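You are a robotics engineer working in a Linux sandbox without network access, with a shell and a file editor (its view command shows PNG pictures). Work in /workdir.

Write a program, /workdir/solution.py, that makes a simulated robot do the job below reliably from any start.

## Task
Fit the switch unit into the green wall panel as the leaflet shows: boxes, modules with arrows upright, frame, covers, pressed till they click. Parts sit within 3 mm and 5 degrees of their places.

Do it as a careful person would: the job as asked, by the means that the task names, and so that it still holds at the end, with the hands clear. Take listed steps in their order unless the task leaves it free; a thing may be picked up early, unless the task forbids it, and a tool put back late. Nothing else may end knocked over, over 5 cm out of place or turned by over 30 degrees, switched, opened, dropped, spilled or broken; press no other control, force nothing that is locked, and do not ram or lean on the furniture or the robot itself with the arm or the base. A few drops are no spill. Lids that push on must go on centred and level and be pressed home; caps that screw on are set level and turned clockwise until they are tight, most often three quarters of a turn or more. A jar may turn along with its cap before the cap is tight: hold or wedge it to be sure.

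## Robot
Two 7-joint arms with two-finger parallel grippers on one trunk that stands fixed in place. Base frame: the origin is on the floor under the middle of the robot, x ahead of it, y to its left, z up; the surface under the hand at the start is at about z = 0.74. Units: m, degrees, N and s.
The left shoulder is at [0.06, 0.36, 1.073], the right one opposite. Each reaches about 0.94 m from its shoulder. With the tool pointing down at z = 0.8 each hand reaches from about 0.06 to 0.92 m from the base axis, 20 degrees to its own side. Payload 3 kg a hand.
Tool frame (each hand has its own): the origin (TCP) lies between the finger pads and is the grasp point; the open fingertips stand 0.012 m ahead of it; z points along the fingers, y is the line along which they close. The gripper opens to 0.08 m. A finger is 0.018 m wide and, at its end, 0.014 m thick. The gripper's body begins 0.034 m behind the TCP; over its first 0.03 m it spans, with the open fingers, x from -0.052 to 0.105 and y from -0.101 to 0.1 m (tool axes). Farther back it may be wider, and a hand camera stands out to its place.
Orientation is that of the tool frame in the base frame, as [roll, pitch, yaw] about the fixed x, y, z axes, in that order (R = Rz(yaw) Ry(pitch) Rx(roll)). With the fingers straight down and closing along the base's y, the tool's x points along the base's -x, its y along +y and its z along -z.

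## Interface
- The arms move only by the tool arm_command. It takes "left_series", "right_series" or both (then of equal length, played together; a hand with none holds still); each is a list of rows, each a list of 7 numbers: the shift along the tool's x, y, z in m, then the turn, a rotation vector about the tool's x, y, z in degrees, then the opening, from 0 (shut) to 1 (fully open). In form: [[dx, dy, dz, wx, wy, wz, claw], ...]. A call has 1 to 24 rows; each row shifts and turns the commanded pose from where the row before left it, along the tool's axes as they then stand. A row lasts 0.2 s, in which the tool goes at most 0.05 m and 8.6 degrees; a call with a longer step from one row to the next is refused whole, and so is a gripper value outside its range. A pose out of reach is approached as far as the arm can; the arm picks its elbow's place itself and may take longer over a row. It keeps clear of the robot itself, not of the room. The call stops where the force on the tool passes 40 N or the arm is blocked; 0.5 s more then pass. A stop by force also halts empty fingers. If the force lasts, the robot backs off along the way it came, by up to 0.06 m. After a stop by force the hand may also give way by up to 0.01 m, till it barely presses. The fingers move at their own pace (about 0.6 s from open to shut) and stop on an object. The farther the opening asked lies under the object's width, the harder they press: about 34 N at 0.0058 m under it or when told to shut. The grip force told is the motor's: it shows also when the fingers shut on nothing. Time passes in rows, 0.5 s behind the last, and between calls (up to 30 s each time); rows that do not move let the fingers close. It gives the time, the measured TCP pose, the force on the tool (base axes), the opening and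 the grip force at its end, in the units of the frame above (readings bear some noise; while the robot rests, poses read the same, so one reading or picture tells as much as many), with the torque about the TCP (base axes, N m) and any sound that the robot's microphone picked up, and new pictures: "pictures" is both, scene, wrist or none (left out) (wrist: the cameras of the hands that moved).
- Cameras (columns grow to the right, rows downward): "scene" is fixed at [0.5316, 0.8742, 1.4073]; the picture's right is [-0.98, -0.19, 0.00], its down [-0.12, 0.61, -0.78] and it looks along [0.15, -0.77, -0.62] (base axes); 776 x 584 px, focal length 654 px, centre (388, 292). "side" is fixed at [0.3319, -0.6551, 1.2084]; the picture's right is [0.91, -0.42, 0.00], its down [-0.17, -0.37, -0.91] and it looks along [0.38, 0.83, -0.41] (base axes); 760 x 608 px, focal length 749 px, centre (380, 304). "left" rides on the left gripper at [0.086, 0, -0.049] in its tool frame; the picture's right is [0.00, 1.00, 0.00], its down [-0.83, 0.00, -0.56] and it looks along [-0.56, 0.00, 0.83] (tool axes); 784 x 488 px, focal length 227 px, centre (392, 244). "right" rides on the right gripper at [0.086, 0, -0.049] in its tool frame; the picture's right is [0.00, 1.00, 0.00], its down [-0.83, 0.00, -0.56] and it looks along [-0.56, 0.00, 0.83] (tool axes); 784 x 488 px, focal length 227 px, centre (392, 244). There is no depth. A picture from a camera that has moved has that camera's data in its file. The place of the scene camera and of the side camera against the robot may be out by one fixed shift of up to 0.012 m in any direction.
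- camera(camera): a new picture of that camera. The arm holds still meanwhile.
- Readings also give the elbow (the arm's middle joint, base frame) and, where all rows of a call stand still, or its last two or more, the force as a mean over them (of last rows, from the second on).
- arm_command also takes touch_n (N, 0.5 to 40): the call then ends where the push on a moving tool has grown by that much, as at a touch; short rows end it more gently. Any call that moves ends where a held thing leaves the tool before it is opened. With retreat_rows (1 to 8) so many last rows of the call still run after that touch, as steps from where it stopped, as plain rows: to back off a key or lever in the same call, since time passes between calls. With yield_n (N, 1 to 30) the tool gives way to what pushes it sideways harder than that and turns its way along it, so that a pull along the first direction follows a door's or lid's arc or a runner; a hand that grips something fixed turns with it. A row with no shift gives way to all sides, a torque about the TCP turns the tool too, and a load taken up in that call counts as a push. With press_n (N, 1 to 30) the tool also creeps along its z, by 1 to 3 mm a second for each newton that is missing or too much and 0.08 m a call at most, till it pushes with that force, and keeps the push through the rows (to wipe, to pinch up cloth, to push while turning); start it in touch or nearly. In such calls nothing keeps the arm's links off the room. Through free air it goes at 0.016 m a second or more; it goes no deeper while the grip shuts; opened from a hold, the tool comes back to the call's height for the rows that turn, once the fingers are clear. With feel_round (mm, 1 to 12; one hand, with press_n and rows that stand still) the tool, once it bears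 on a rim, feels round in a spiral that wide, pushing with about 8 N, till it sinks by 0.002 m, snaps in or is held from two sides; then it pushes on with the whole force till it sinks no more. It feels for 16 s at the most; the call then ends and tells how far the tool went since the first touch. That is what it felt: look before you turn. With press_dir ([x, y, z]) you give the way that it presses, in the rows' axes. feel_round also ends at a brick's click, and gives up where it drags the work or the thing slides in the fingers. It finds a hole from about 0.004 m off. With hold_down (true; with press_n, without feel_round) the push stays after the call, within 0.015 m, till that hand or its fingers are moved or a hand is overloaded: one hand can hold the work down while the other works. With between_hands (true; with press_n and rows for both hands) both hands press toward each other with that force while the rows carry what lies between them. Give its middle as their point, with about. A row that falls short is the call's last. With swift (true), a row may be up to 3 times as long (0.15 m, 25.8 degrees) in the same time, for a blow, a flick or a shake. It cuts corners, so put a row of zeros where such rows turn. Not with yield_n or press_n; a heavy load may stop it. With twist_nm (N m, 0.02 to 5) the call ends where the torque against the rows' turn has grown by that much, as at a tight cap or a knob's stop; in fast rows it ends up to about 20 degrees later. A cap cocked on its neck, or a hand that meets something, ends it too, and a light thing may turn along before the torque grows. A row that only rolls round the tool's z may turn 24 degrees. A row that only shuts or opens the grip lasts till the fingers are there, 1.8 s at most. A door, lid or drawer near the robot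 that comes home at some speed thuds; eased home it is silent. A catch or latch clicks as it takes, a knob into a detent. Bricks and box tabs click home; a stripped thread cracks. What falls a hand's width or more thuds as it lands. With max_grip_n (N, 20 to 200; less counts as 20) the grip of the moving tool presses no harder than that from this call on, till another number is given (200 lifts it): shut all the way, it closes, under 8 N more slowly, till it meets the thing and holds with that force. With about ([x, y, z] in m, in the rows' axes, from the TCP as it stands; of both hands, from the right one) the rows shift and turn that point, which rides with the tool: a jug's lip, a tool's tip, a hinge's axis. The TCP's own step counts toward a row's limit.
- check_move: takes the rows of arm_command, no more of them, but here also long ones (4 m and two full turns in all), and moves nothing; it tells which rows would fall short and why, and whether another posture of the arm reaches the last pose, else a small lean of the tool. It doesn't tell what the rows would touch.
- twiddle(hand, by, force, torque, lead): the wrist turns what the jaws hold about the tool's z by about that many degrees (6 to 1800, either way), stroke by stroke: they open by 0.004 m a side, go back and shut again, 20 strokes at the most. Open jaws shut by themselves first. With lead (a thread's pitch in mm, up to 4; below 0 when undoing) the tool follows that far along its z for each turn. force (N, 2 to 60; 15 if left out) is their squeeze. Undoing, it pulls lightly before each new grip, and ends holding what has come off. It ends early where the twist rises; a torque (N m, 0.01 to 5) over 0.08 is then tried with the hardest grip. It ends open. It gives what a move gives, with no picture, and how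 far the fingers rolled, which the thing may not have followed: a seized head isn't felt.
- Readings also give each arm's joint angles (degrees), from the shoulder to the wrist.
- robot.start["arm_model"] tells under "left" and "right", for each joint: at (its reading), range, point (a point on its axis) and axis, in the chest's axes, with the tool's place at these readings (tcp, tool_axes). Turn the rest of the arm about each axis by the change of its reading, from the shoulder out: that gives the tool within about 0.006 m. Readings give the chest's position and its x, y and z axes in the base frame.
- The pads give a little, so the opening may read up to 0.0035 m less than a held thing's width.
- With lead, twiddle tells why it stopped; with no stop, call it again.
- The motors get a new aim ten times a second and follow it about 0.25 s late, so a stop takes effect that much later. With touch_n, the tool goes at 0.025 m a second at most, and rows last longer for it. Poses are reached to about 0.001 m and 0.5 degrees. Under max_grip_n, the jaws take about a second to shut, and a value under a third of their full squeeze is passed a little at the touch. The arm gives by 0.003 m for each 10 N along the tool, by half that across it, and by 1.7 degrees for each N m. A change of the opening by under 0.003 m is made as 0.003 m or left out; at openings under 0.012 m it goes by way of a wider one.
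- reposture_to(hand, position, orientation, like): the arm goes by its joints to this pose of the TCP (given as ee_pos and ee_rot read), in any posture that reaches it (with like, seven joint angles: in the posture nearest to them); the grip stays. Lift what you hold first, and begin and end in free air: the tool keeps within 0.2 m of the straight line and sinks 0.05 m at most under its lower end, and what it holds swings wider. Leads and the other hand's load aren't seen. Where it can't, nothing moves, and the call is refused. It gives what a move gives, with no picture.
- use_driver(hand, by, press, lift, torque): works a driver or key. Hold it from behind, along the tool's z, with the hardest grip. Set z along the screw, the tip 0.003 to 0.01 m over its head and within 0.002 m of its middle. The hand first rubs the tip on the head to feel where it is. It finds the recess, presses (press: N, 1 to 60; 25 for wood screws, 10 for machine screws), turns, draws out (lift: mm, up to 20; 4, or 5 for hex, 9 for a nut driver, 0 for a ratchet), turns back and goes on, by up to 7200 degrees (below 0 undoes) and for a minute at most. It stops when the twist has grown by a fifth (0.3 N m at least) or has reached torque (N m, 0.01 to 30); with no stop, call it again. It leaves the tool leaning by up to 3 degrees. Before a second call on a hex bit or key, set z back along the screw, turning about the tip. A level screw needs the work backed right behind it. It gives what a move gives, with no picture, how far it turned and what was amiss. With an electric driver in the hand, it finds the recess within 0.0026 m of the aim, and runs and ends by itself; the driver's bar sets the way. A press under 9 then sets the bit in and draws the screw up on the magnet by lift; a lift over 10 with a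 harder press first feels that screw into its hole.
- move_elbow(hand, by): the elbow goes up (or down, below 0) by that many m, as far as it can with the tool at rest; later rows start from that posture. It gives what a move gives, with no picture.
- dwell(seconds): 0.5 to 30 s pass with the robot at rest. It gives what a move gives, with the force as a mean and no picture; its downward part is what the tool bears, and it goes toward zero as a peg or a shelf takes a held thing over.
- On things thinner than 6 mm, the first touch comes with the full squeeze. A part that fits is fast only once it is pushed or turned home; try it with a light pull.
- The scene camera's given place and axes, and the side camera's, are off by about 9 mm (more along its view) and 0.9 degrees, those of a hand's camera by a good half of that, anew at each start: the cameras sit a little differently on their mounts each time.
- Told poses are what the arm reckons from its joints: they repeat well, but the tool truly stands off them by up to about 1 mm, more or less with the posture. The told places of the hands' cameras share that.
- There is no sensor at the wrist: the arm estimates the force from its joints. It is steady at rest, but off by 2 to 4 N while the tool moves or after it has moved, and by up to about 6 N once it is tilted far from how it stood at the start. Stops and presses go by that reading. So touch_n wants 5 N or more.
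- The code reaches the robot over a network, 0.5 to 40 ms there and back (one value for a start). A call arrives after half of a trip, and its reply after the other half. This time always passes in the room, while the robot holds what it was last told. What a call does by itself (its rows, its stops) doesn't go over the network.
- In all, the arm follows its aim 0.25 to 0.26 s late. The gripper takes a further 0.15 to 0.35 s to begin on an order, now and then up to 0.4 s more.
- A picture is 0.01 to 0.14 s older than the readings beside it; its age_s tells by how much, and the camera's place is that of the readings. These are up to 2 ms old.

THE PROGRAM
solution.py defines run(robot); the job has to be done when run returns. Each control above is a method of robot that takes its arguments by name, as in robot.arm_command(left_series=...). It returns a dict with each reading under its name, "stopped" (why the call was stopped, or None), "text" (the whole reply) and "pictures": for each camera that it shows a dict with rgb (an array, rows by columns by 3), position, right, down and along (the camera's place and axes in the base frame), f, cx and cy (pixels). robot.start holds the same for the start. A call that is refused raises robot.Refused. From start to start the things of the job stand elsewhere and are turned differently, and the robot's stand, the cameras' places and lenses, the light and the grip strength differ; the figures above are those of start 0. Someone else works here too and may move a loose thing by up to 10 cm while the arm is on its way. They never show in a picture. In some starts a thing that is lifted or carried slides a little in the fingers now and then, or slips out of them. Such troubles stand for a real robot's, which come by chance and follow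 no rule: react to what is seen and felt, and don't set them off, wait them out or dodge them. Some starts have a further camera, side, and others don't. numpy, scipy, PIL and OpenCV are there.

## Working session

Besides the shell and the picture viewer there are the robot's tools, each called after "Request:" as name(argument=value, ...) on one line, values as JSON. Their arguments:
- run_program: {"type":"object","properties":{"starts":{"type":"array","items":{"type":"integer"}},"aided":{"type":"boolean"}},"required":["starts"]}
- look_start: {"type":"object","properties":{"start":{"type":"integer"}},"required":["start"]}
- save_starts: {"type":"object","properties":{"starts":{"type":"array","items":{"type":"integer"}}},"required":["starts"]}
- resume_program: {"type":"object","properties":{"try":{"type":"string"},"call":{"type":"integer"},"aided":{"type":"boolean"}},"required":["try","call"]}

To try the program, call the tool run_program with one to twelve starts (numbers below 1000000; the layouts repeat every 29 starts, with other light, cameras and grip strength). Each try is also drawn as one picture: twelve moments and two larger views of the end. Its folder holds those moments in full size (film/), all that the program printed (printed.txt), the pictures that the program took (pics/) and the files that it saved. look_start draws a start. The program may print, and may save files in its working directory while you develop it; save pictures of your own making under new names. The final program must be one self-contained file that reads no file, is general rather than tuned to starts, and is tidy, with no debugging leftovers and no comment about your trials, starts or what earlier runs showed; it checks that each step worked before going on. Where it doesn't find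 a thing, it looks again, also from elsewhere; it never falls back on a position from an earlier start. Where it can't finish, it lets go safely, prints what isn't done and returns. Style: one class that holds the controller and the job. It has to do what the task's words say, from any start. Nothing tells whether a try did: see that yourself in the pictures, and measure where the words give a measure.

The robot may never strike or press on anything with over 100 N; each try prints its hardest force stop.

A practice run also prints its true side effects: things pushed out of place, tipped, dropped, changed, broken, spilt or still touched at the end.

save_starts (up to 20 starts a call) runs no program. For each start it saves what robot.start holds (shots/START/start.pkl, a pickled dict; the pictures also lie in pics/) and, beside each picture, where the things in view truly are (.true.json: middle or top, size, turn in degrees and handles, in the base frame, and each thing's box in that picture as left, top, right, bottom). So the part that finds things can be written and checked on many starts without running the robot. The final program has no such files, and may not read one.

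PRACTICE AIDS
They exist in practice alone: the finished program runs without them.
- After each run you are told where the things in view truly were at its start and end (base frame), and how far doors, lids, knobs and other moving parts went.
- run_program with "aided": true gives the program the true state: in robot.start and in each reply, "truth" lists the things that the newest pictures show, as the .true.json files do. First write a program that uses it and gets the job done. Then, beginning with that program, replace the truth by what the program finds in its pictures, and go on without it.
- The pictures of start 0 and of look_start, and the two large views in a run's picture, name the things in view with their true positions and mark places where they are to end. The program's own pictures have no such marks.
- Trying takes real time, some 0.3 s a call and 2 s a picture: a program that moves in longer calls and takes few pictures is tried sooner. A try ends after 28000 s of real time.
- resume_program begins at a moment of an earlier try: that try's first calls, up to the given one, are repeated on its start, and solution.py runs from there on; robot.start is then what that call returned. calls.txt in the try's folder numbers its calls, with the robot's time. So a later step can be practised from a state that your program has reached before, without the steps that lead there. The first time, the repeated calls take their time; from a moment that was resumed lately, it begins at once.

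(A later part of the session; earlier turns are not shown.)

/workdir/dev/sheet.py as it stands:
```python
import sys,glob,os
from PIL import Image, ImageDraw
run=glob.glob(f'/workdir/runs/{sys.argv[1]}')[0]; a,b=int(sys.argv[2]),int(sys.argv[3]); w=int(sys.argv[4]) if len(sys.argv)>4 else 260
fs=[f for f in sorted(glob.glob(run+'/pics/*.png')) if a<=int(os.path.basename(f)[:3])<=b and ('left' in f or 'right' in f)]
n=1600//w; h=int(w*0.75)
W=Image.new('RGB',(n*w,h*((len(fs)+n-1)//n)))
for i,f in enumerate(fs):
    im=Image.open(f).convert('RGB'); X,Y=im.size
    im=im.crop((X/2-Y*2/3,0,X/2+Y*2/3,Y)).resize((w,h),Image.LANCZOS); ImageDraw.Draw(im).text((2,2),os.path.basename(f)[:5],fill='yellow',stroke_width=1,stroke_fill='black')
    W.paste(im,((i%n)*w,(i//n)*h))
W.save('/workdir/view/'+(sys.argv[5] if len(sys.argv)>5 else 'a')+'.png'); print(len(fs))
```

```bash
cd /workdir && python3 dev/sheet.py 067_start4086 190 300 320 a; awk '{printf "%s:%s ", $1, $2}' runs/067_start4086/calls.txt | cut -c1400-2400; ls runs/067_start4086/pics | grep png | tr '\n' ' ' | cut -c500-1300
```

```text
37
4:302.0 155:302.7 156:303.8 157:304.5 158:305.2 159:305.9 160:306.7 161:307.4 162:308.1 163:309.9 164:311.4 165:315.0 166:316.3 167:321.7 168:322.4 169:323.6 170:325.1 171:326.7 172:327.8 173:329.5 174:330.8 175:332.2 176:333.9 177:339.2 178:340.1 179:361.9 180:387.2 181:392.6 182:393.5 183:424.8 184:430.1 185:431.3 186:434.0 187:439.5 188:440.5 189:475.8 190:476.9 191:480.3 192:485.6 193:486.6 194:521.9 195:523.0 196:526.8 197:532.1 198:533.1 199:568.4 200:569.5 201:572.2 202:577.5 203:578.5 204:613.8 205:614.9 206:617.9 207:623.2 208:624.1 209:659.6 210:660.7 211:663.2 212:668.7 213:669.6 214:697.6 215:698.7 216:701.2 217:706.6 218:707.5 219:729.1 220:730.2 221:733.0 222:738.4 223:739.3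 224:772.6 225:773.7 226:776.9 227:782.2 228:783.2 229:818.5 230:819.6 231:822.1 232:827.5 233:828.4 234:845.2 235:846.4 236:849.3 237:854.7 238:855.6 239:872.7 240:880.3 241:881.2 242:908.8 243:914.2 244:915.1 245:950.4 246:951.6 247:954.1 248:959.6 249:960.5 250:995.1 251:996.2 252:999.9 253:1005.3 25
ght.png 125_right.png 139_right.png 141_right.png 147_right.png 148_right.png 154_right.png 165_right.png 167_right.png 173_right.png 174_right.png 178_right.png 190_right.png 194_left.png 200_left.png 205_left.png 206_left.png 208_left.png 211_left.png 216_right.png 218_right.png 222_left.png 224_left.png 228_right.png 230_right.png 234_left.png 236_left.png 240_right.png 242_right.png 246_left.png 248_left.png 252_right.png 254_right.png 257_left.png 260_left.png 263_right.png 266_right.png 269_left.png 272_left.png 275_right.png 277_right.png 281_right.png 282_right.png 284_right.png 288_left.png 290_left.png 293_right.png 296_right.png 299_left.png 301_left.png 305_right.png 307_right.png 310_left.png 312_left.png 316_right.png 318_right.png 321_left.png 323_left.png 328_left.png 329_le
```

View /workdir/view/a.png

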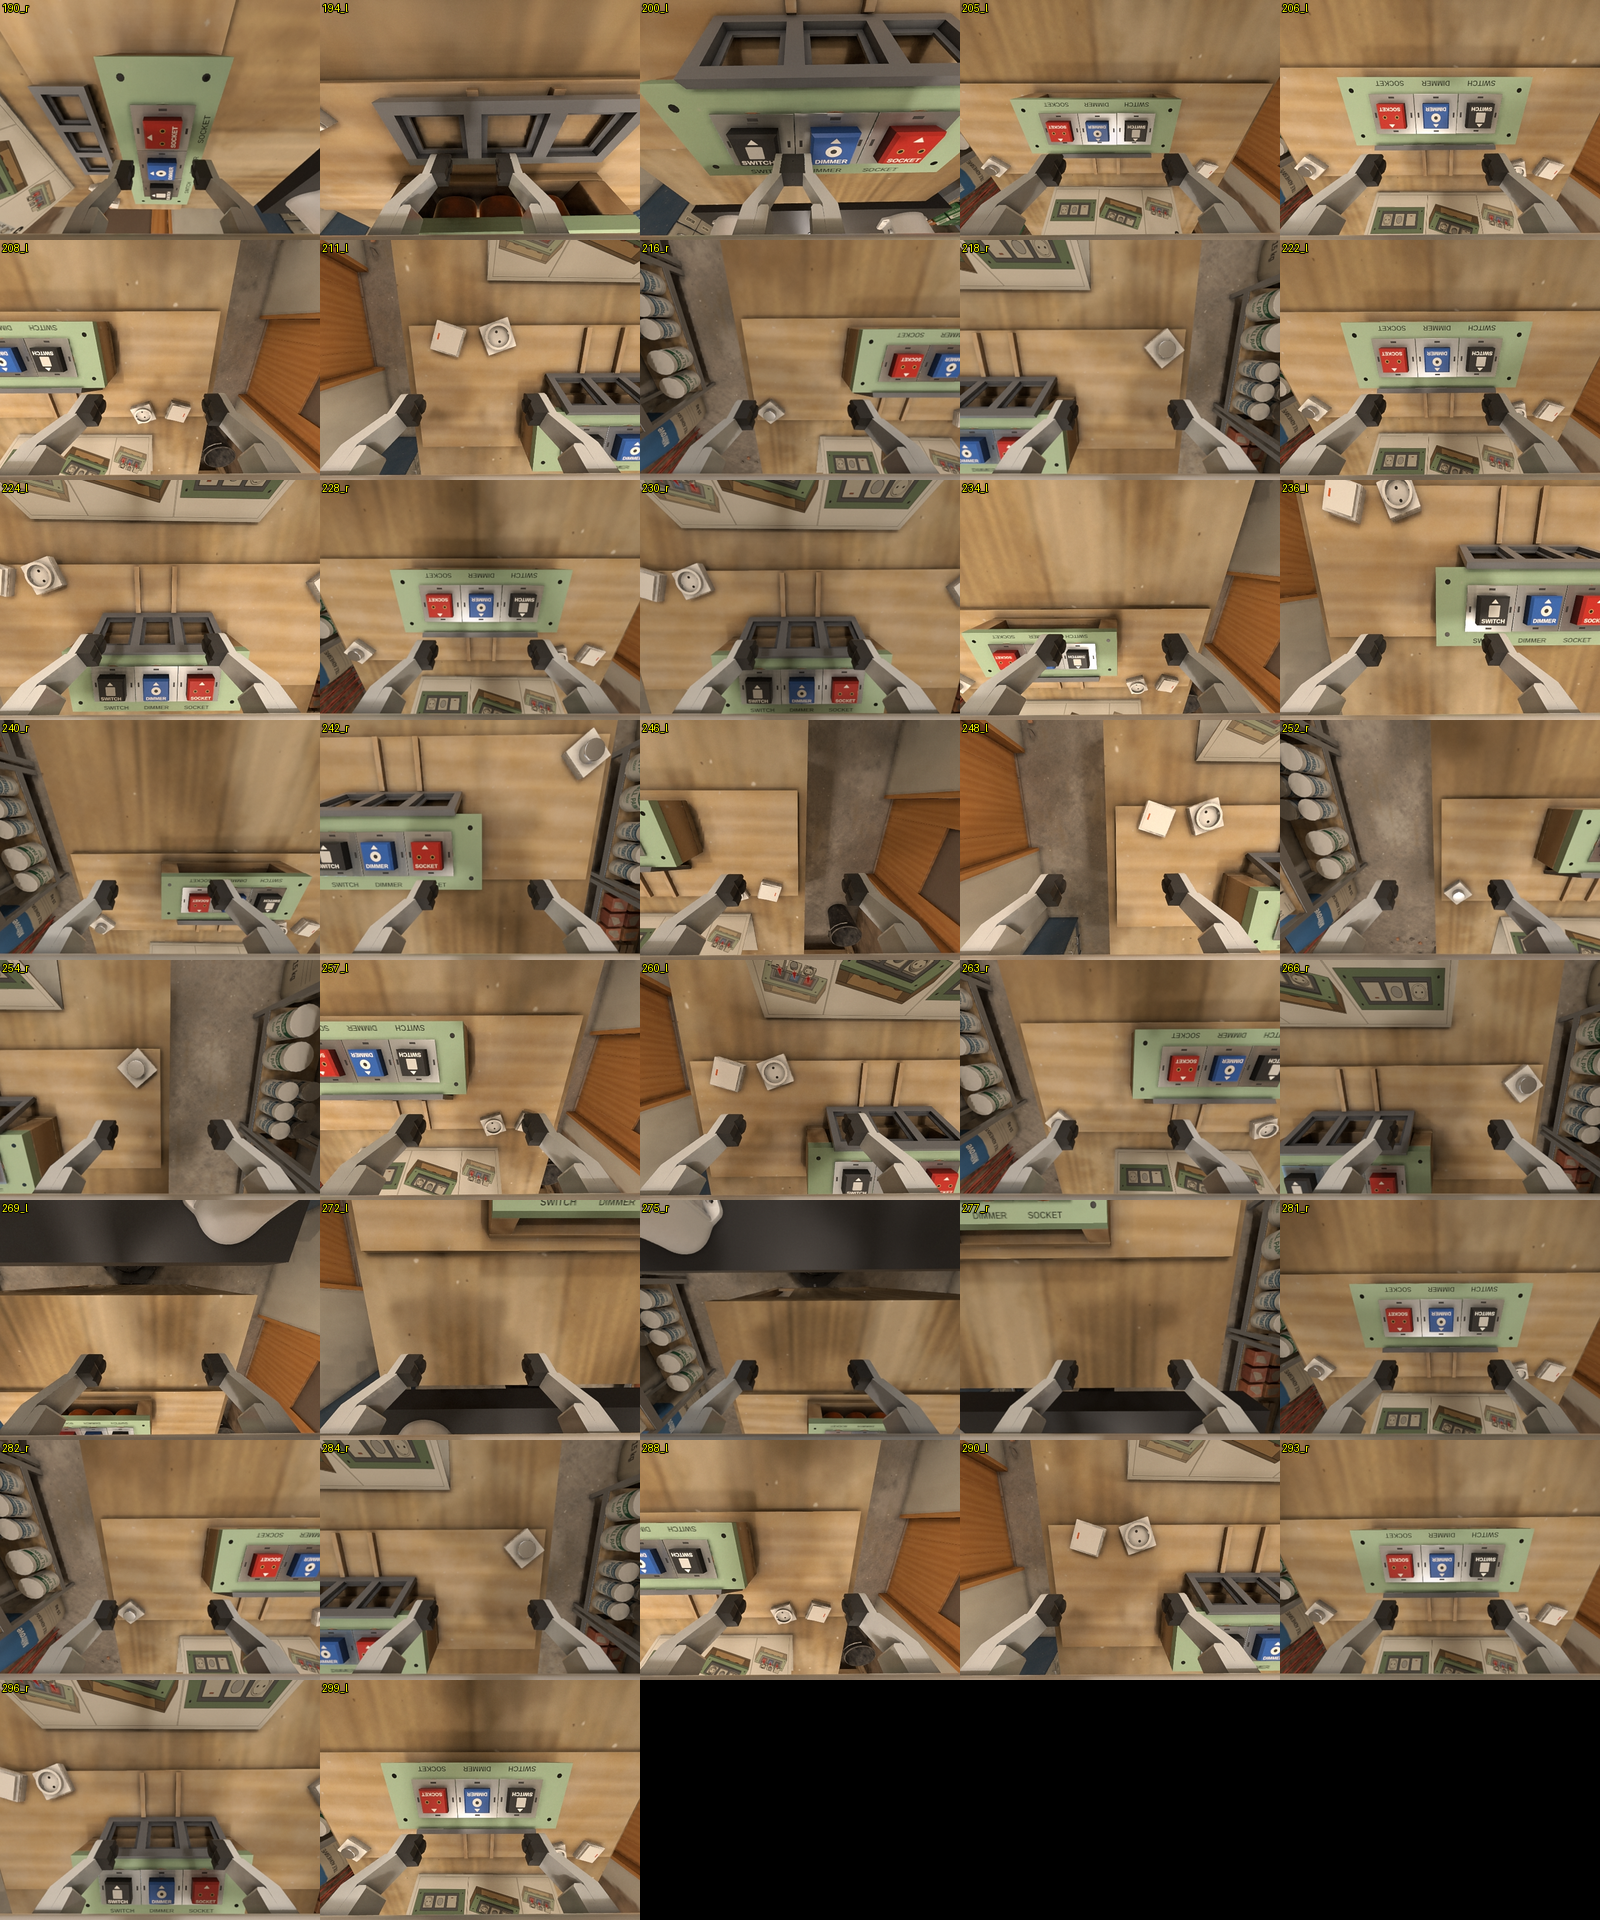

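View /workdir/runs/067_start4086/film.png

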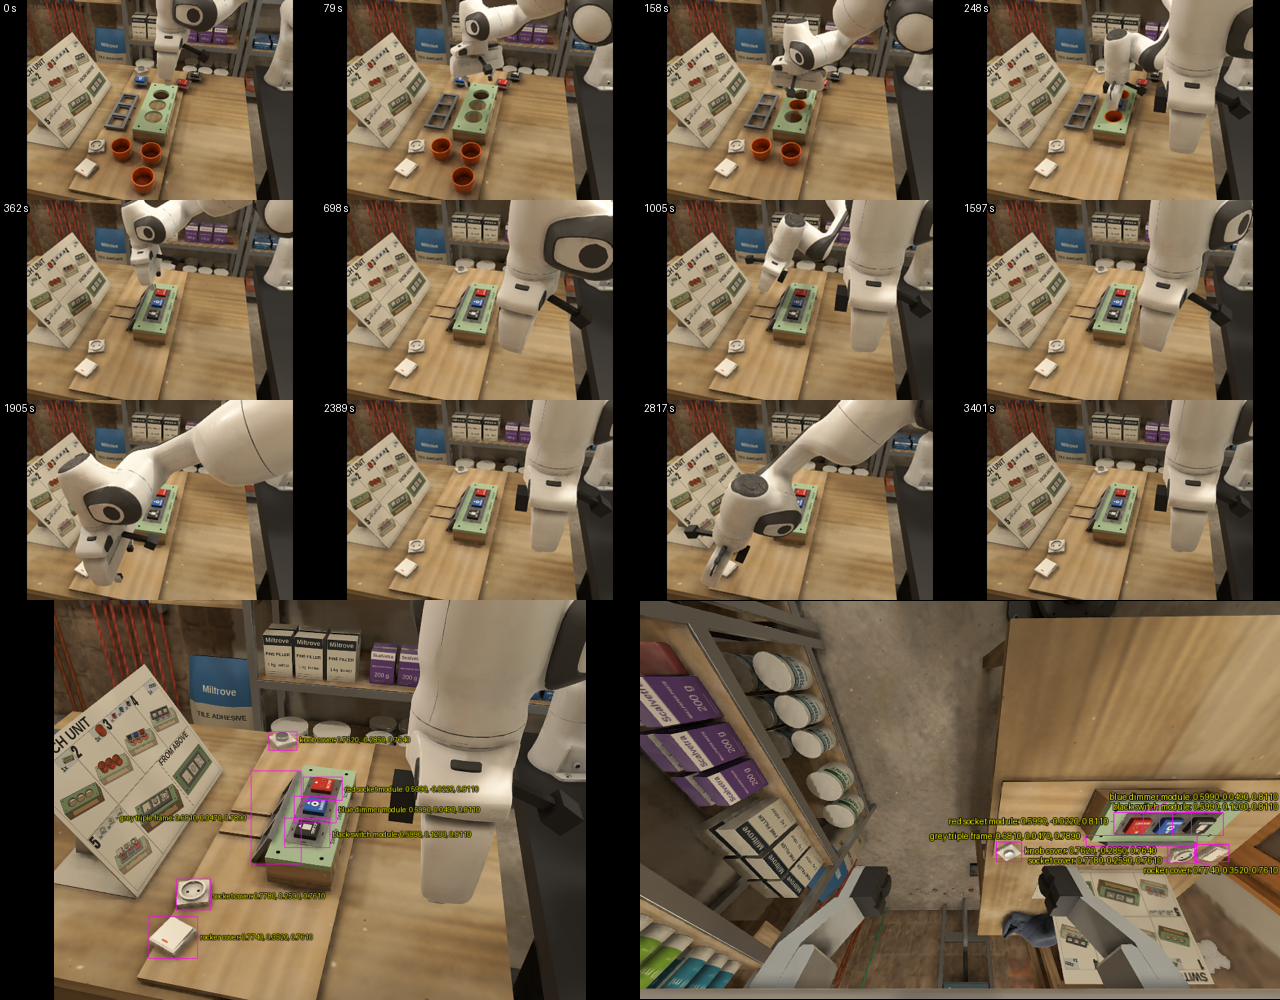

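```bash
cd /workdir && cmp solution.py dev/final_v4.py && echo same && wc -l solution.py && ls src dev | head -80 && ls -d */ | head -30
```

```text
same
1480 solution.py
dev:
__pycache__
base.py
build.py
cal1.pkl
cal1b.pkl
ed.py
exp1.py
exp10.py
exp11.py
exp2.py
exp3.py
exp4.py
exp5.py
exp6.py
exp7.py
exp8.py
exp9.py
faces.py
final_v1.py
final_v2.py
final_v3.py
final_v4.py
held
held_eval0.pkl
held_eval1.pkl
last.sh
m1.py
m2.py
m3.py
m4.py
m5.py
mc.py
mos.py
off.py
ranks.py
sheet.py
show.py
sol.py
solution_wrapper.py
summ.py
t1.py
t10.py
t10b.py
t11.py
t12.py
t13.py
t14.py
t15.py
t16.py
t17.py
t18.py
t19.py
t2.py
t20.py
t21.py
t22.py
t23.py
t24.py
t25.py
t26.py
t27.py
t28.py
t29.py
t3.py
t30.py
t31.py
t32.py
t4.py
t5.py
t6.py
t7.py
t8.py
t9.py
tr.sh
tracer.py
vis0.py
wrap.py

src:
__pycache__/
dev/
pics/
runs/
shots/
src/
src_bak1/
src_bak2/
src_bak3/
src_bak4/
src_bak5/
src_bak6/
src_bak7/
start0/
view/
```

```bash
cd /workdir && sed -n 1,420p solution.py
```

```text
"""Fit the switch unit into the wall panel: boxes, modules, frame, covers.

Lengths are in millimetres and angles in degrees; poses are 4 x 4 matrices.
In a part's own frame x points up the wall (along a module's arrow) and z out of it.
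"""
from collections import Counter
from contextlib import suppress
from itertools import islice, product
from types import SimpleNamespace as Record

import cv2
import numpy as np
from numpy.linalg import inv, norm
from scipy.spatial.transform import Rotation


# ---------------------------------------------------------------- geometry

def shift(x=0.0, y=0.0, z=0.0):
    pose = np.eye(4)
    pose[:3, 3] = x, y, z
    return pose


def turn(x=0.0, y=0.0, z=0.0):
    """The pose that turns by a rotation vector."""
    pose = np.eye(4)
    pose[:3, :3] = cv2.Rodrigues(np.radians([float(x), float(y), float(z)]))[0]
    return pose


def twist(vector):
    return shift(*vector[:3]) @ turn(*vector[3:6])


def untwist(pose):
    return np.r_[pose[:3, 3], Rotation.from_matrix(pose[:3, :3]).as_rotvec(degrees=True)]


def apply(pose, points):
    """Points (n, 3) under one pose, or under each of a stack of poses."""
    return points @ np.swapaxes(pose[..., :3, :3], -1, -2) + pose[..., None, :3, 3]


def angle(a, b):
    return np.degrees(np.arccos(np.clip(a @ b / norm(a) / norm(b), -1, 1)))


def wrap(degrees):
    return (degrees + 180) % 360 - 180


def heading(pose):
    """How far a part or a hand is turned about the vertical."""
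    return np.degrees(np.arctan2(-pose[0, 1], pose[1, 1]))


def level(pose):
    return shift(*pose[:3, 3]) @ turn(z=heading(pose))


def best_of(results):
    """The (merit, ...) with the highest merit."""
    return max(results, key=lambda result: result[0])


def grid(xs, ys, zs):
    return np.array(list(product(xs, ys, zs)), float)


def outline(corners, z, step=4.5):
    """Samples (point, tangent) along the sides of a level polygon."""
    corners, rows = np.array(corners, float), []
    for a, b in zip(corners, np.roll(corners, -1, axis=0)):
        count = max(1, round(norm(b - a) / step))
        rows += [[*(a + (b - a) * (i + 1) / (count + 1)), z, *(b - a) / norm(b - a), 0] for i in range(count)]
    return np.array(rows)


def rectangle(a, b, z, x=0.0, y=0.0, step=4.5):
    return outline([(x + a, y + b), (x - a, y + b), (x - a, y - b), (x + a, y - b)], z, step)


def circle(radius, z, x=0.0, y=0.0):
    t = np.linspace(0, 2 * np.pi, max(8, round(radius * 1.5)), endpoint=False)
    return np.c_[x + radius * np.cos(t), y + radius * np.sin(t), 0 * t + z, -np.sin(t), np.cos(t), 0 * t]


def octagon(half, z):
    t = np.radians(np.arange(22.5, 360, 45))
    return outline(half / np.cos(t[0]) * np.c_[np.cos(t), np.sin(t)], z)


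def cuboid(low, high):
    """A convex solid is a table of faces: outward normal, distance from the origin."""
    return np.r_[np.c_[np.eye(3), high], np.c_[-np.eye(3), -np.array(low, float)]]


def prism(half, low, high, sides=4, bevel=None):
    """A regular upright solid whose sides stand at a distance from its axis; a bevel (width, height) trims its top."""
    t = np.linspace(0, 2 * np.pi, sides, endpoint=False)
    faces = [np.c_[np.cos(t), np.sin(t), 0 * t, 0 * t + half], [[0, 0, 1, high], [0, 0, -1, -low]]]
    if bevel:
        slope = bevel[0] / bevel[1]
        faces.append((faces[0] + (0, 0, slope, slope * (high - bevel[1]))) / np.hypot(1, slope))
    return np.vstack(faces)


def move_edges(pose, edges):
    return np.c_[apply(pose, edges[:, :3]), edges[:, 3:] @ pose[:3, :3].T]


def move_solids(pose, solids):
    normals = [solid[:, :3] @ pose[:3, :3].T for solid in solids]
    return [np.c_[n, solid[:, 3] + n @ pose[:3, 3]] for n, solid in zip(normals, solids)]


def hidden(points, eye, solids):
    """Which points have one of the solids between them and the eye."""
    covered = np.zeros(len(points), bool)
    for solid in solids:
        rate = (eye - points) @ solid[:, :3].T + 1e-9
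        cut = (solid[:, 3] - 0.15 - points @ solid[:, :3].T) / rate
        covered |= np.where(rate < 0, cut, 0).max(1).clip(0) < np.where(rate > 0, cut, 1).min(1)
    return covered


def gaps(points, solids):
    """For each point a lower bound of its distance from the solids; negative inside one."""
    faces, starts = np.vstack(solids), np.cumsum([0] + [len(solid) for solid in solids[:-1]])
    return np.maximum.reduceat(points.reshape(-1, 3) @ faces[:, :3].T - faces[:, 3], starts, axis=1).min(1)


def clearance(points, solids):
    return gaps(points, solids).min() if len(solids) else np.inf


# ---------------------------------------------------------------- the kit

PITCH = 71.0        # between the panel's holes
HOLES = (PITCH, 0.0, -PITCH)
STAND = 76.0        # the panel's face over the table, with its legs and the board under them


def shape(edges, solids, **facts):
    """What a camera sees of a part (edges), what fills space (solids), and how it is handled.

    half, low, high: its extent;  seat: its origin's height over the panel when it is home;
    width, tip: the gap between the fingers and the height of their tips when it is held;
    gapes: the openings to come with and to let go with;  landing: the height over the panel of what the tips meet;
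    turns: the turns about z that leave it the same;  entry: how far over its seat it first meets the unit;
    stops: the heights over its seat at which it is lined up on its way in;  proud: the most that may be pressed away;
    lean: how far the hand may lean with a firm hold;  holds: the turns and the places along y at which it is taken;
    period: the turn after which its outline repeats.
    """
    xs, ys = (np.linspace(-half - 8, half + 8, min(int(half / 3.5) + 4, 36)) for half in facts["half"])
    facts = {"holds": list(product((0, 90, 180, 270), [0])), "period": 90, **facts}
    return Record(edges=np.vstack(edges), solids=solids, field=grid(xs, ys, [0]), **facts)


def module_shape(*prints):
    slots = [rectangle(1.5, 4.5, 0, x=s * 29.8) for s in (1, -1)] + [rectangle(4.5, 1.5, 0, y=s * 29.8) for s in (1, -1)]
    edges = [rectangle(35.2, 35.2, 0), rectangle(21.2, 21.2, 0), rectangle(21.2, 21.2, 9), *slots]
    if prints:
        edges += [rectangle(19, 19, 12), outline([(17.7, 0), (11.9, 4.6), (11.9, -4.6)], 12, 3), *prints]
    solids = [prism(35.2, -1.5, 0), prism(21.2, 0, 12, bevel=(2.2, 3)), prism(27, -28, -1.5, 8)]
    return shape(edges, solids, family="module", half=(35.2, 35.2), low=-28, high=12, seat=2.2,
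                 width=42.4, tip=1.0, gapes=(62, 50), landing=0, turns=(0,), entry=27, stops=(31, 5), proud=20, lean=30)


def cover_shape(edges, solids, high, turns):
    return shape([rectangle(27.5, 27.5, z, step=step) for z, step in ((0, 4.5), (-2.2, 9), (-12, 4.5))] + edges,
                 [prism(27.5, -12, 0), *solids], family="cover", half=(27.5, 27.5), low=-12, high=high,
                 seat=17.5, width=55.0, tip=-7.5, gapes=(70, 62), landing=11.6, turns=turns,
                 entry=11, stops=(15, 9.5), proud=3.5, lean=15)


def rocker_shape():
    key = shift(z=4.1) @ turn(y=-3.5)
    edges = np.vstack([rectangle(24, 24, 0, step=6), rectangle(1.5, 6, 0, x=-16.8, step=3)])
    return cover_shape([move_edges(key, edges)], move_solids(key, [prism(24, -6, 0)]), 5.5, (0,))


def frame_shape():
    edges, solids = [rectangle(40.1, 111.1, 0), rectangle(40.1, 111.1, -9, step=9)], []
    for y in HOLES:
        edges += [rectangle(28.4, 28.4, 0, y=y, step=6), rectangle(22.1, 22.1, -7, y=y, step=6)]
    for half, top in ((28.4, 0), (22.1, -7)):
        solids += [cuboid((half, -111.1, -9), (40.1, 111.1, top)), cuboid((-40.1, -111.1, -9), (-half, 111.1, top))]
        bars = [(-111.1, -PITCH - half), (half - PITCH, -half), (half, PITCH - half), (PITCH + half, 111.1)]
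        solids += [cuboid((-40.1, a, -9), (40.1, b, top)) for a, b in bars]
    return shape(edges, solids, family="frame", half=(40.1, 111.1), low=-9, high=0, seat=12.0,
                 width=14.2, tip=-6.0, gapes=(26, 24), landing=15, turns=(0, 180), entry=12, stops=(16,), proud=9, lean=30,
                 holds=list(product((0, 180), (-PITCH / 2, PITCH / 2))), period=180)


def leaflet_shape():
    """A sheet that leans back on its stand; the origin is on the table under its middle."""
    sheet = shape([rectangle(148.5, 210, 0, step=10)], [cuboid((-149, -210, -120), (149, 210, 0))], half=(148.5, 210))
    pose = shift(z=133) @ turn(y=-63)
    return Record(edges=move_edges(pose, sheet.edges), solids=move_solids(pose, sheet.solids),
                  field=apply(pose, sheet.field), family="leaflet")


SHAPES = {
    "panel": shape([rectangle(60, 150, 0), rectangle(60, 150, -12.2)] + [circle(34.2, 0, y=y) for y in HOLES]
                   + [circle(3.75, 0, x, y) for x in (40.1, -40.1) for y in (133.4, -133.4)],
                   [cuboid((-60, -150, -64), (60, 150, 0))], family="panel", half=(60, 150), low=-64, high=0),
    "leaflet": leaflet_shape(),
    "box": shape([circle(35.25, 0), circle(31.3, 0)],
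                 [prism(35.1, -1.5, 0, 24), prism(33.2, -47, -1.5, 24)], family="box", half=(35.3, 35.3),
                 low=-47, high=0, seat=0.8, width=66.6, tip=-23.0, gapes=(80, 80), landing=4.5,
                 turns=tuple(range(0, 360, 30)), entry=46, stops=(50,), proud=20, lean=30,
                 holds=list(product(range(0, 360, 30), [0])), period=10),
    "module": module_shape(),
    "switch module": module_shape(rectangle(8.3, 7.4, 12, x=1.0)),
    "dimmer module": module_shape(circle(7.4, 12, x=1.1), circle(2.95, 12, x=1.1)),
    "socket module": module_shape(circle(2.2, 12, y=9.6), circle(2.2, 12, y=-9.6)),
    "frame": frame_shape(),
    "cover": cover_shape([], [], 0, (0,)),
    "rocker cover": rocker_shape(),
    "knob cover": cover_shape([circle(16.4, 11.8)], [prism(16.3, 0, 11.8, 24)], 12, (0, 90, 180, 270)),
    "socket cover": cover_shape([circle(23.5, 6.6), circle(19.3, 6.6), *(circle(2.55, 0.5, y=y) for y in (9.5, -9.5))],
                                [prism(23.4, 0, 0.5, 24)], 7, (0, 180)),
}


def tipped_shape(family, own, edges, **facts):
    """A part that lies on its face or its side, as a shape with z up; own is the part's frame in it."""
    model = SHAPES[family]
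    facts = {"half": model.half, "holds": model.holds, "period": model.period, "turns": model.turns, "lean": 10, **facts}
    return shape([move_edges(own, np.vstack(edges))], move_solids(own, model.solids),
                 family=family, own=own, seat=0, landing=-np.inf, **facts)


def fallen_shape(family, own, edges, **facts):
    return tipped_shape(family, own, edges, low=-34, high=35, tip=-8.0, gapes=(80, 80),
                        holds=[(0, 0), (180, 0)], period=360, turns=(0,), lean=40, **facts)


BOX_ALL_ROUND = [SHAPES["box"].edges, circle(31, -47)]
MODULE_ALL_ROUND = [SHAPES["module"].edges, rectangle(35.2, 35.2, -1.5, step=9), octagon(22.5, -28)]
TIPPED = {
    "upturned box": tipped_shape("box", shift(z=-47) @ turn(y=180), BOX_ALL_ROUND,
                                 low=-47, high=0, width=64.0, tip=-20.0, gapes=(80, 80)),
    "upturned module": tipped_shape("module", shift(z=-1.5) @ turn(y=180), MODULE_ALL_ROUND,
                                    low=-13.5, high=26.5, width=56.0, tip=8.0, gapes=(74, 66)),
    "upturned frame": tipped_shape("frame", shift(z=-9) @ turn(y=180),
                                   [rectangle(40.1, 111.1, -9), rectangle(40.1, 111.1, 0, step=9)]
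                                   + [rectangle(22.1, 22.1, -9, y=y) for y in HOLES],
                                   low=-9, high=0, width=26.8, tip=-6.0, gapes=(40, 36)),
    "upturned cover": tipped_shape("cover", shift(z=-12) @ turn(y=180),
                                   [rectangle(27.5, 27.5, z) for z in (0, -12)] + [rectangle(22.5, 22.5, -12)],
                                   low=-20, high=0, width=55.0, tip=-7.0, gapes=(70, 62)),
    "fallen box": fallen_shape("box", shift(x=13) @ turn(y=90), BOX_ALL_ROUND, width=66.0),
    "fallen module": fallen_shape("module", turn(y=72), MODULE_ALL_ROUND, width=70.4),
}
SHAPES.update(TIPPED)

# Where the frame lies on its rests, the fingers can reach right through it for a firmer hold.
RAISED_FRAME = Record(**{**vars(SHAPES["frame"]), "width": 26.8, "tip": -14.5, "gapes": (36, 33), "stops": (23,)})

# The leaflet's steps: each part with the place of its hole along the panel.
STEPS = [("box", 0.0), ("box", PITCH), ("box", -PITCH),
         ("dimmer module", 0.0), ("switch module", PITCH), ("socket module", -PITCH),
         ("frame", 0.0),
         ("socket cover", -PITCH), ("rocker cover", PITCH), ("knob cover", 0.0)]


# ---------------------------------------------------------------- the robot

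HANDS = ("left", "right")
OTHER = {"left": "right", "right": "left"}
SIDE = {"left": 1.0, "right": -1.0}
TABLE = 740.0               # about the table's height, till the panel has been measured
UP = np.array([0.0, 0.0, 1.0])
DOWN = turn(y=180)                                            # fingers down, closing along y
CAMERA = shift(86, 0, -49) @ turn(y=-34.2) @ turn(z=90)       # a hand's camera as drawn, in the tool's frame
FINGERTIP = 12.0
WRIST = (207.0, 88.0)       # from the TCP to the wrist's middle: back along the tool, then across it
ARM = 719.0                 # the longest stretch from the shoulder to the wrist
ROLL = (-209.0, 119.0)      # range of the last joint
BODY = np.vstack([grid(np.linspace(-32, 32, 5), np.linspace(-102, 102, 15), [-34]),
                  grid([-34, 0, 34], [-102, -70, 70, 102], [-60, -95]),
                  grid([-52, 52], [-40, 0, 40], [-50, -95, -140, -200]),
                  grid([0], [-55, 55], [-140, -200]),
                  grid([62, 85, 108], [-24, 0, 24], [-34, -75])])

PARK = (390.0, 430.0, 1100.0)
MEETING = (440.0, 0.0, 950.0)     # where one hand passes a part to the other


def stance(yaw=0.0, lean=0.0):
    """A hand that points down, turned about the vertical and leaned so that its camera rises."""
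    return turn(z=yaw) @ DOWN @ turn(y=lean)


def meeting(hand, yaw, tilt, distance):
    """A hand on its own side of the meeting place, tilted from pointing down toward the other."""
    return shift(*MEETING) @ shift(y=SIDE[hand] * distance) @ turn(x=-SIDE[hand] * tilt) @ stance(SIDE[hand] * yaw)


def lowest_edge(lean):
    """The middle of the fingertips' lowest edge in the frame of a leaning tool, as a pose."""
    return shift(-9 * np.sign(lean), 0, FINGERTIP)


def fingers(opening):
    rows = [grid([-9, 0, 9], side * (opening / 2 + np.array(offsets)), zs) for side in (1, -1)
            for offsets, zs in (([0, 7, 14], [12, 3]), ([2, 20], [-8]), ([2, 28], [-22]))]
    return np.vstack(rows)


# Spreads (x, y, z, then turns) that a fit allows about its first guess.
FREE = (30, 30, 30, 30, 30, 30)
# How many pixels each round of a fit looks for an edge, when it starts from near and from farther off.
REACHES = ((3, 2, 2, 1.5), (6, 4, 3, 2, 2, 1.5), (13, 9, 6, 4, 3, 2, 1.5))
CELL = 3.0                  # of a picture laid flat
PRESS = 30.0                # N: the push on a part that has to click ends here


class Trouble(Exception):
    """A step did not go as it should."""


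class Fitter:
    """Controls both arms and does the job."""

    def __init__(self, robot):
        self.robot, self.reply, self.troubles = robot, robot.start, (Trouble, robot.Refused)
        self.aim = {hand: self.tool(hand) for hand in HANDS}      # the commanded poses
        self.claw = {hand: 80.0 for hand in HANDS}
        self.mount = {hand: CAMERA for hand in HANDS}
        self.parked = {hand: False for hand in HANDS}
        self.table, self.wood = TABLE, {}
        self.view = self.panel = self.leaflet = self.held = None
        self.loose, self.fitted, self.todo = [], [], list(STEPS)
        self.upset = set()                                        # families of which a part may have tipped over
        self.owed = 0                                             # catches that have yet to click, or have let go again
        self.tried, self.hand = Counter(), "left"

    # ------------------------------------------------------------ readings and moves

    def tool(self, hand):
        pose = shift(*1000 * np.array(self.reply[hand + "_ee_pos"]))
        pose[:3, :3] = Rotation.from_euler("xyz", self.reply[hand + "_ee_rot"], degrees=True).as_matrix()
        return pose

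    def opening(self, hand):
        return 1000 * self.reply[hand + "_opening"]

    def force(self, hand):
        return np.array(self.reply[hand + "_force"])

    def shoulder(self, hand):
        offset = np.array([60, 360 * SIDE[hand], 0])
        return 1000 * np.array(self.robot.start["chest position"]) + offset

    def bearing(self, hand, pose):
        x, y = (pose[:3, 3] - self.shoulder(hand))[:2]
        return np.degrees(np.arctan2(y, x))

    def roll(self, hand, pose):
        """About where the last joint stands at a pose."""
        middle = np.mean(ROLL)
        return wrap(SIDE[hand] * (heading(pose) - self.bearing(hand, pose)) - middle) + middle

    def slack(self, hand, pose):
        """How far a pose lies within the arm's stretch and the last joint's range."""
        wrist = pose[:3, 3] - WRIST[0] * pose[:3, 2] - self.shoulder(hand)
        along = wrist @ pose[:3, 2]
        across = norm(wrist - along * pose[:3, 2])
        roll = self.roll(hand, pose)
        return min(ARM - np.hypot(along, across - WRIST[1]), roll - ROLL[0] - 8, ROLL[1] - 8 - roll)

    def path(self, hand, start, goal, step=40.0):
        """Poses a row apart on the straight way to a goal, yawing the way that the last joint allows."""
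        yaws = [self.bearing(hand, pose) + SIDE[hand] * self.roll(hand, pose) for pose in (start, goal)]
        yaw = yaws[1] - yaws[0] if max(abs(start[2, 1]), abs(goal[2, 1])) < 0.6 else 0.0
        tilt = untwist(inv(start) @ turn(z=-yaw) @ goal)[3:]
        way = goal[:3, 3] - start[:3, 3]
        count = int(max(norm(way) / step, (abs(yaw) + norm(tilt)) / 8)) + 1
        poses = []
        for share in np.arange(1, count + 1) / count:
            poses.append(turn(z=share * yaw) @ start @ turn(*share * tilt))
            poses[-1][:3, 3] = start[:3, 3] + share * way
        return poses

    def send(self, hand, poses, look=False, **options):
        """Run through poses; returns why the arm was stopped, or None."""
        poses = list(poses) + [poses[-1]] * look
        while poses:
            part, poses, start = poses[:24], poses[24:], self.aim[hand]
            steps = [untwist(inv(a) @ b) for a, b in zip([start, *part], part)]
            rows = [[*(step[:3] / 1000).tolist(), *step[3:].tolist(), self.claw[hand] / 80] for step in steps]
            pictures = {"pictures": "wrist"} if look and not poses else {}
            self.reply = self.robot.arm_command(**{hand + "_series": rows}, **options, **pictures)
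            self.aim[hand] = part[-1]
            heard = self.reply["text"].partition("heard")[2].split("\n")[0]
            self.owed += heard.count("pop") - heard.count("snap") - heard.count("click")
            if self.reply["stopped"]:
                self.aim[hand] = self.tool(hand)
                return self.reply["stopped"]
        if look:
            self.keep_view(hand, self.reply["pictures"][hand])
        return None

    def move(self, hand, *goals, step=40.0, look=False, **options):
        """Go through free air by way of the goals."""
        poses = [self.aim[hand]]
        for goal in goals:
            if goal is goals[-1] or not np.allclose(goal, poses[-1]):
                poses += self.path(hand, poses[-1], goal, step)
        stopped = self.send(hand, poses[1:], look, **options)
        if stopped:
            raise Trouble(f"the {hand} hand was stopped: {stopped}")
        miss = untwist(inv(self.aim[hand]) @ self.tool(hand))
        if norm(miss[:3]) > 6 or norm(miss[3:]) > 3:
            if norm(self.force(hand)) < 8:
                self.aim[hand] = self.tool(hand)
```

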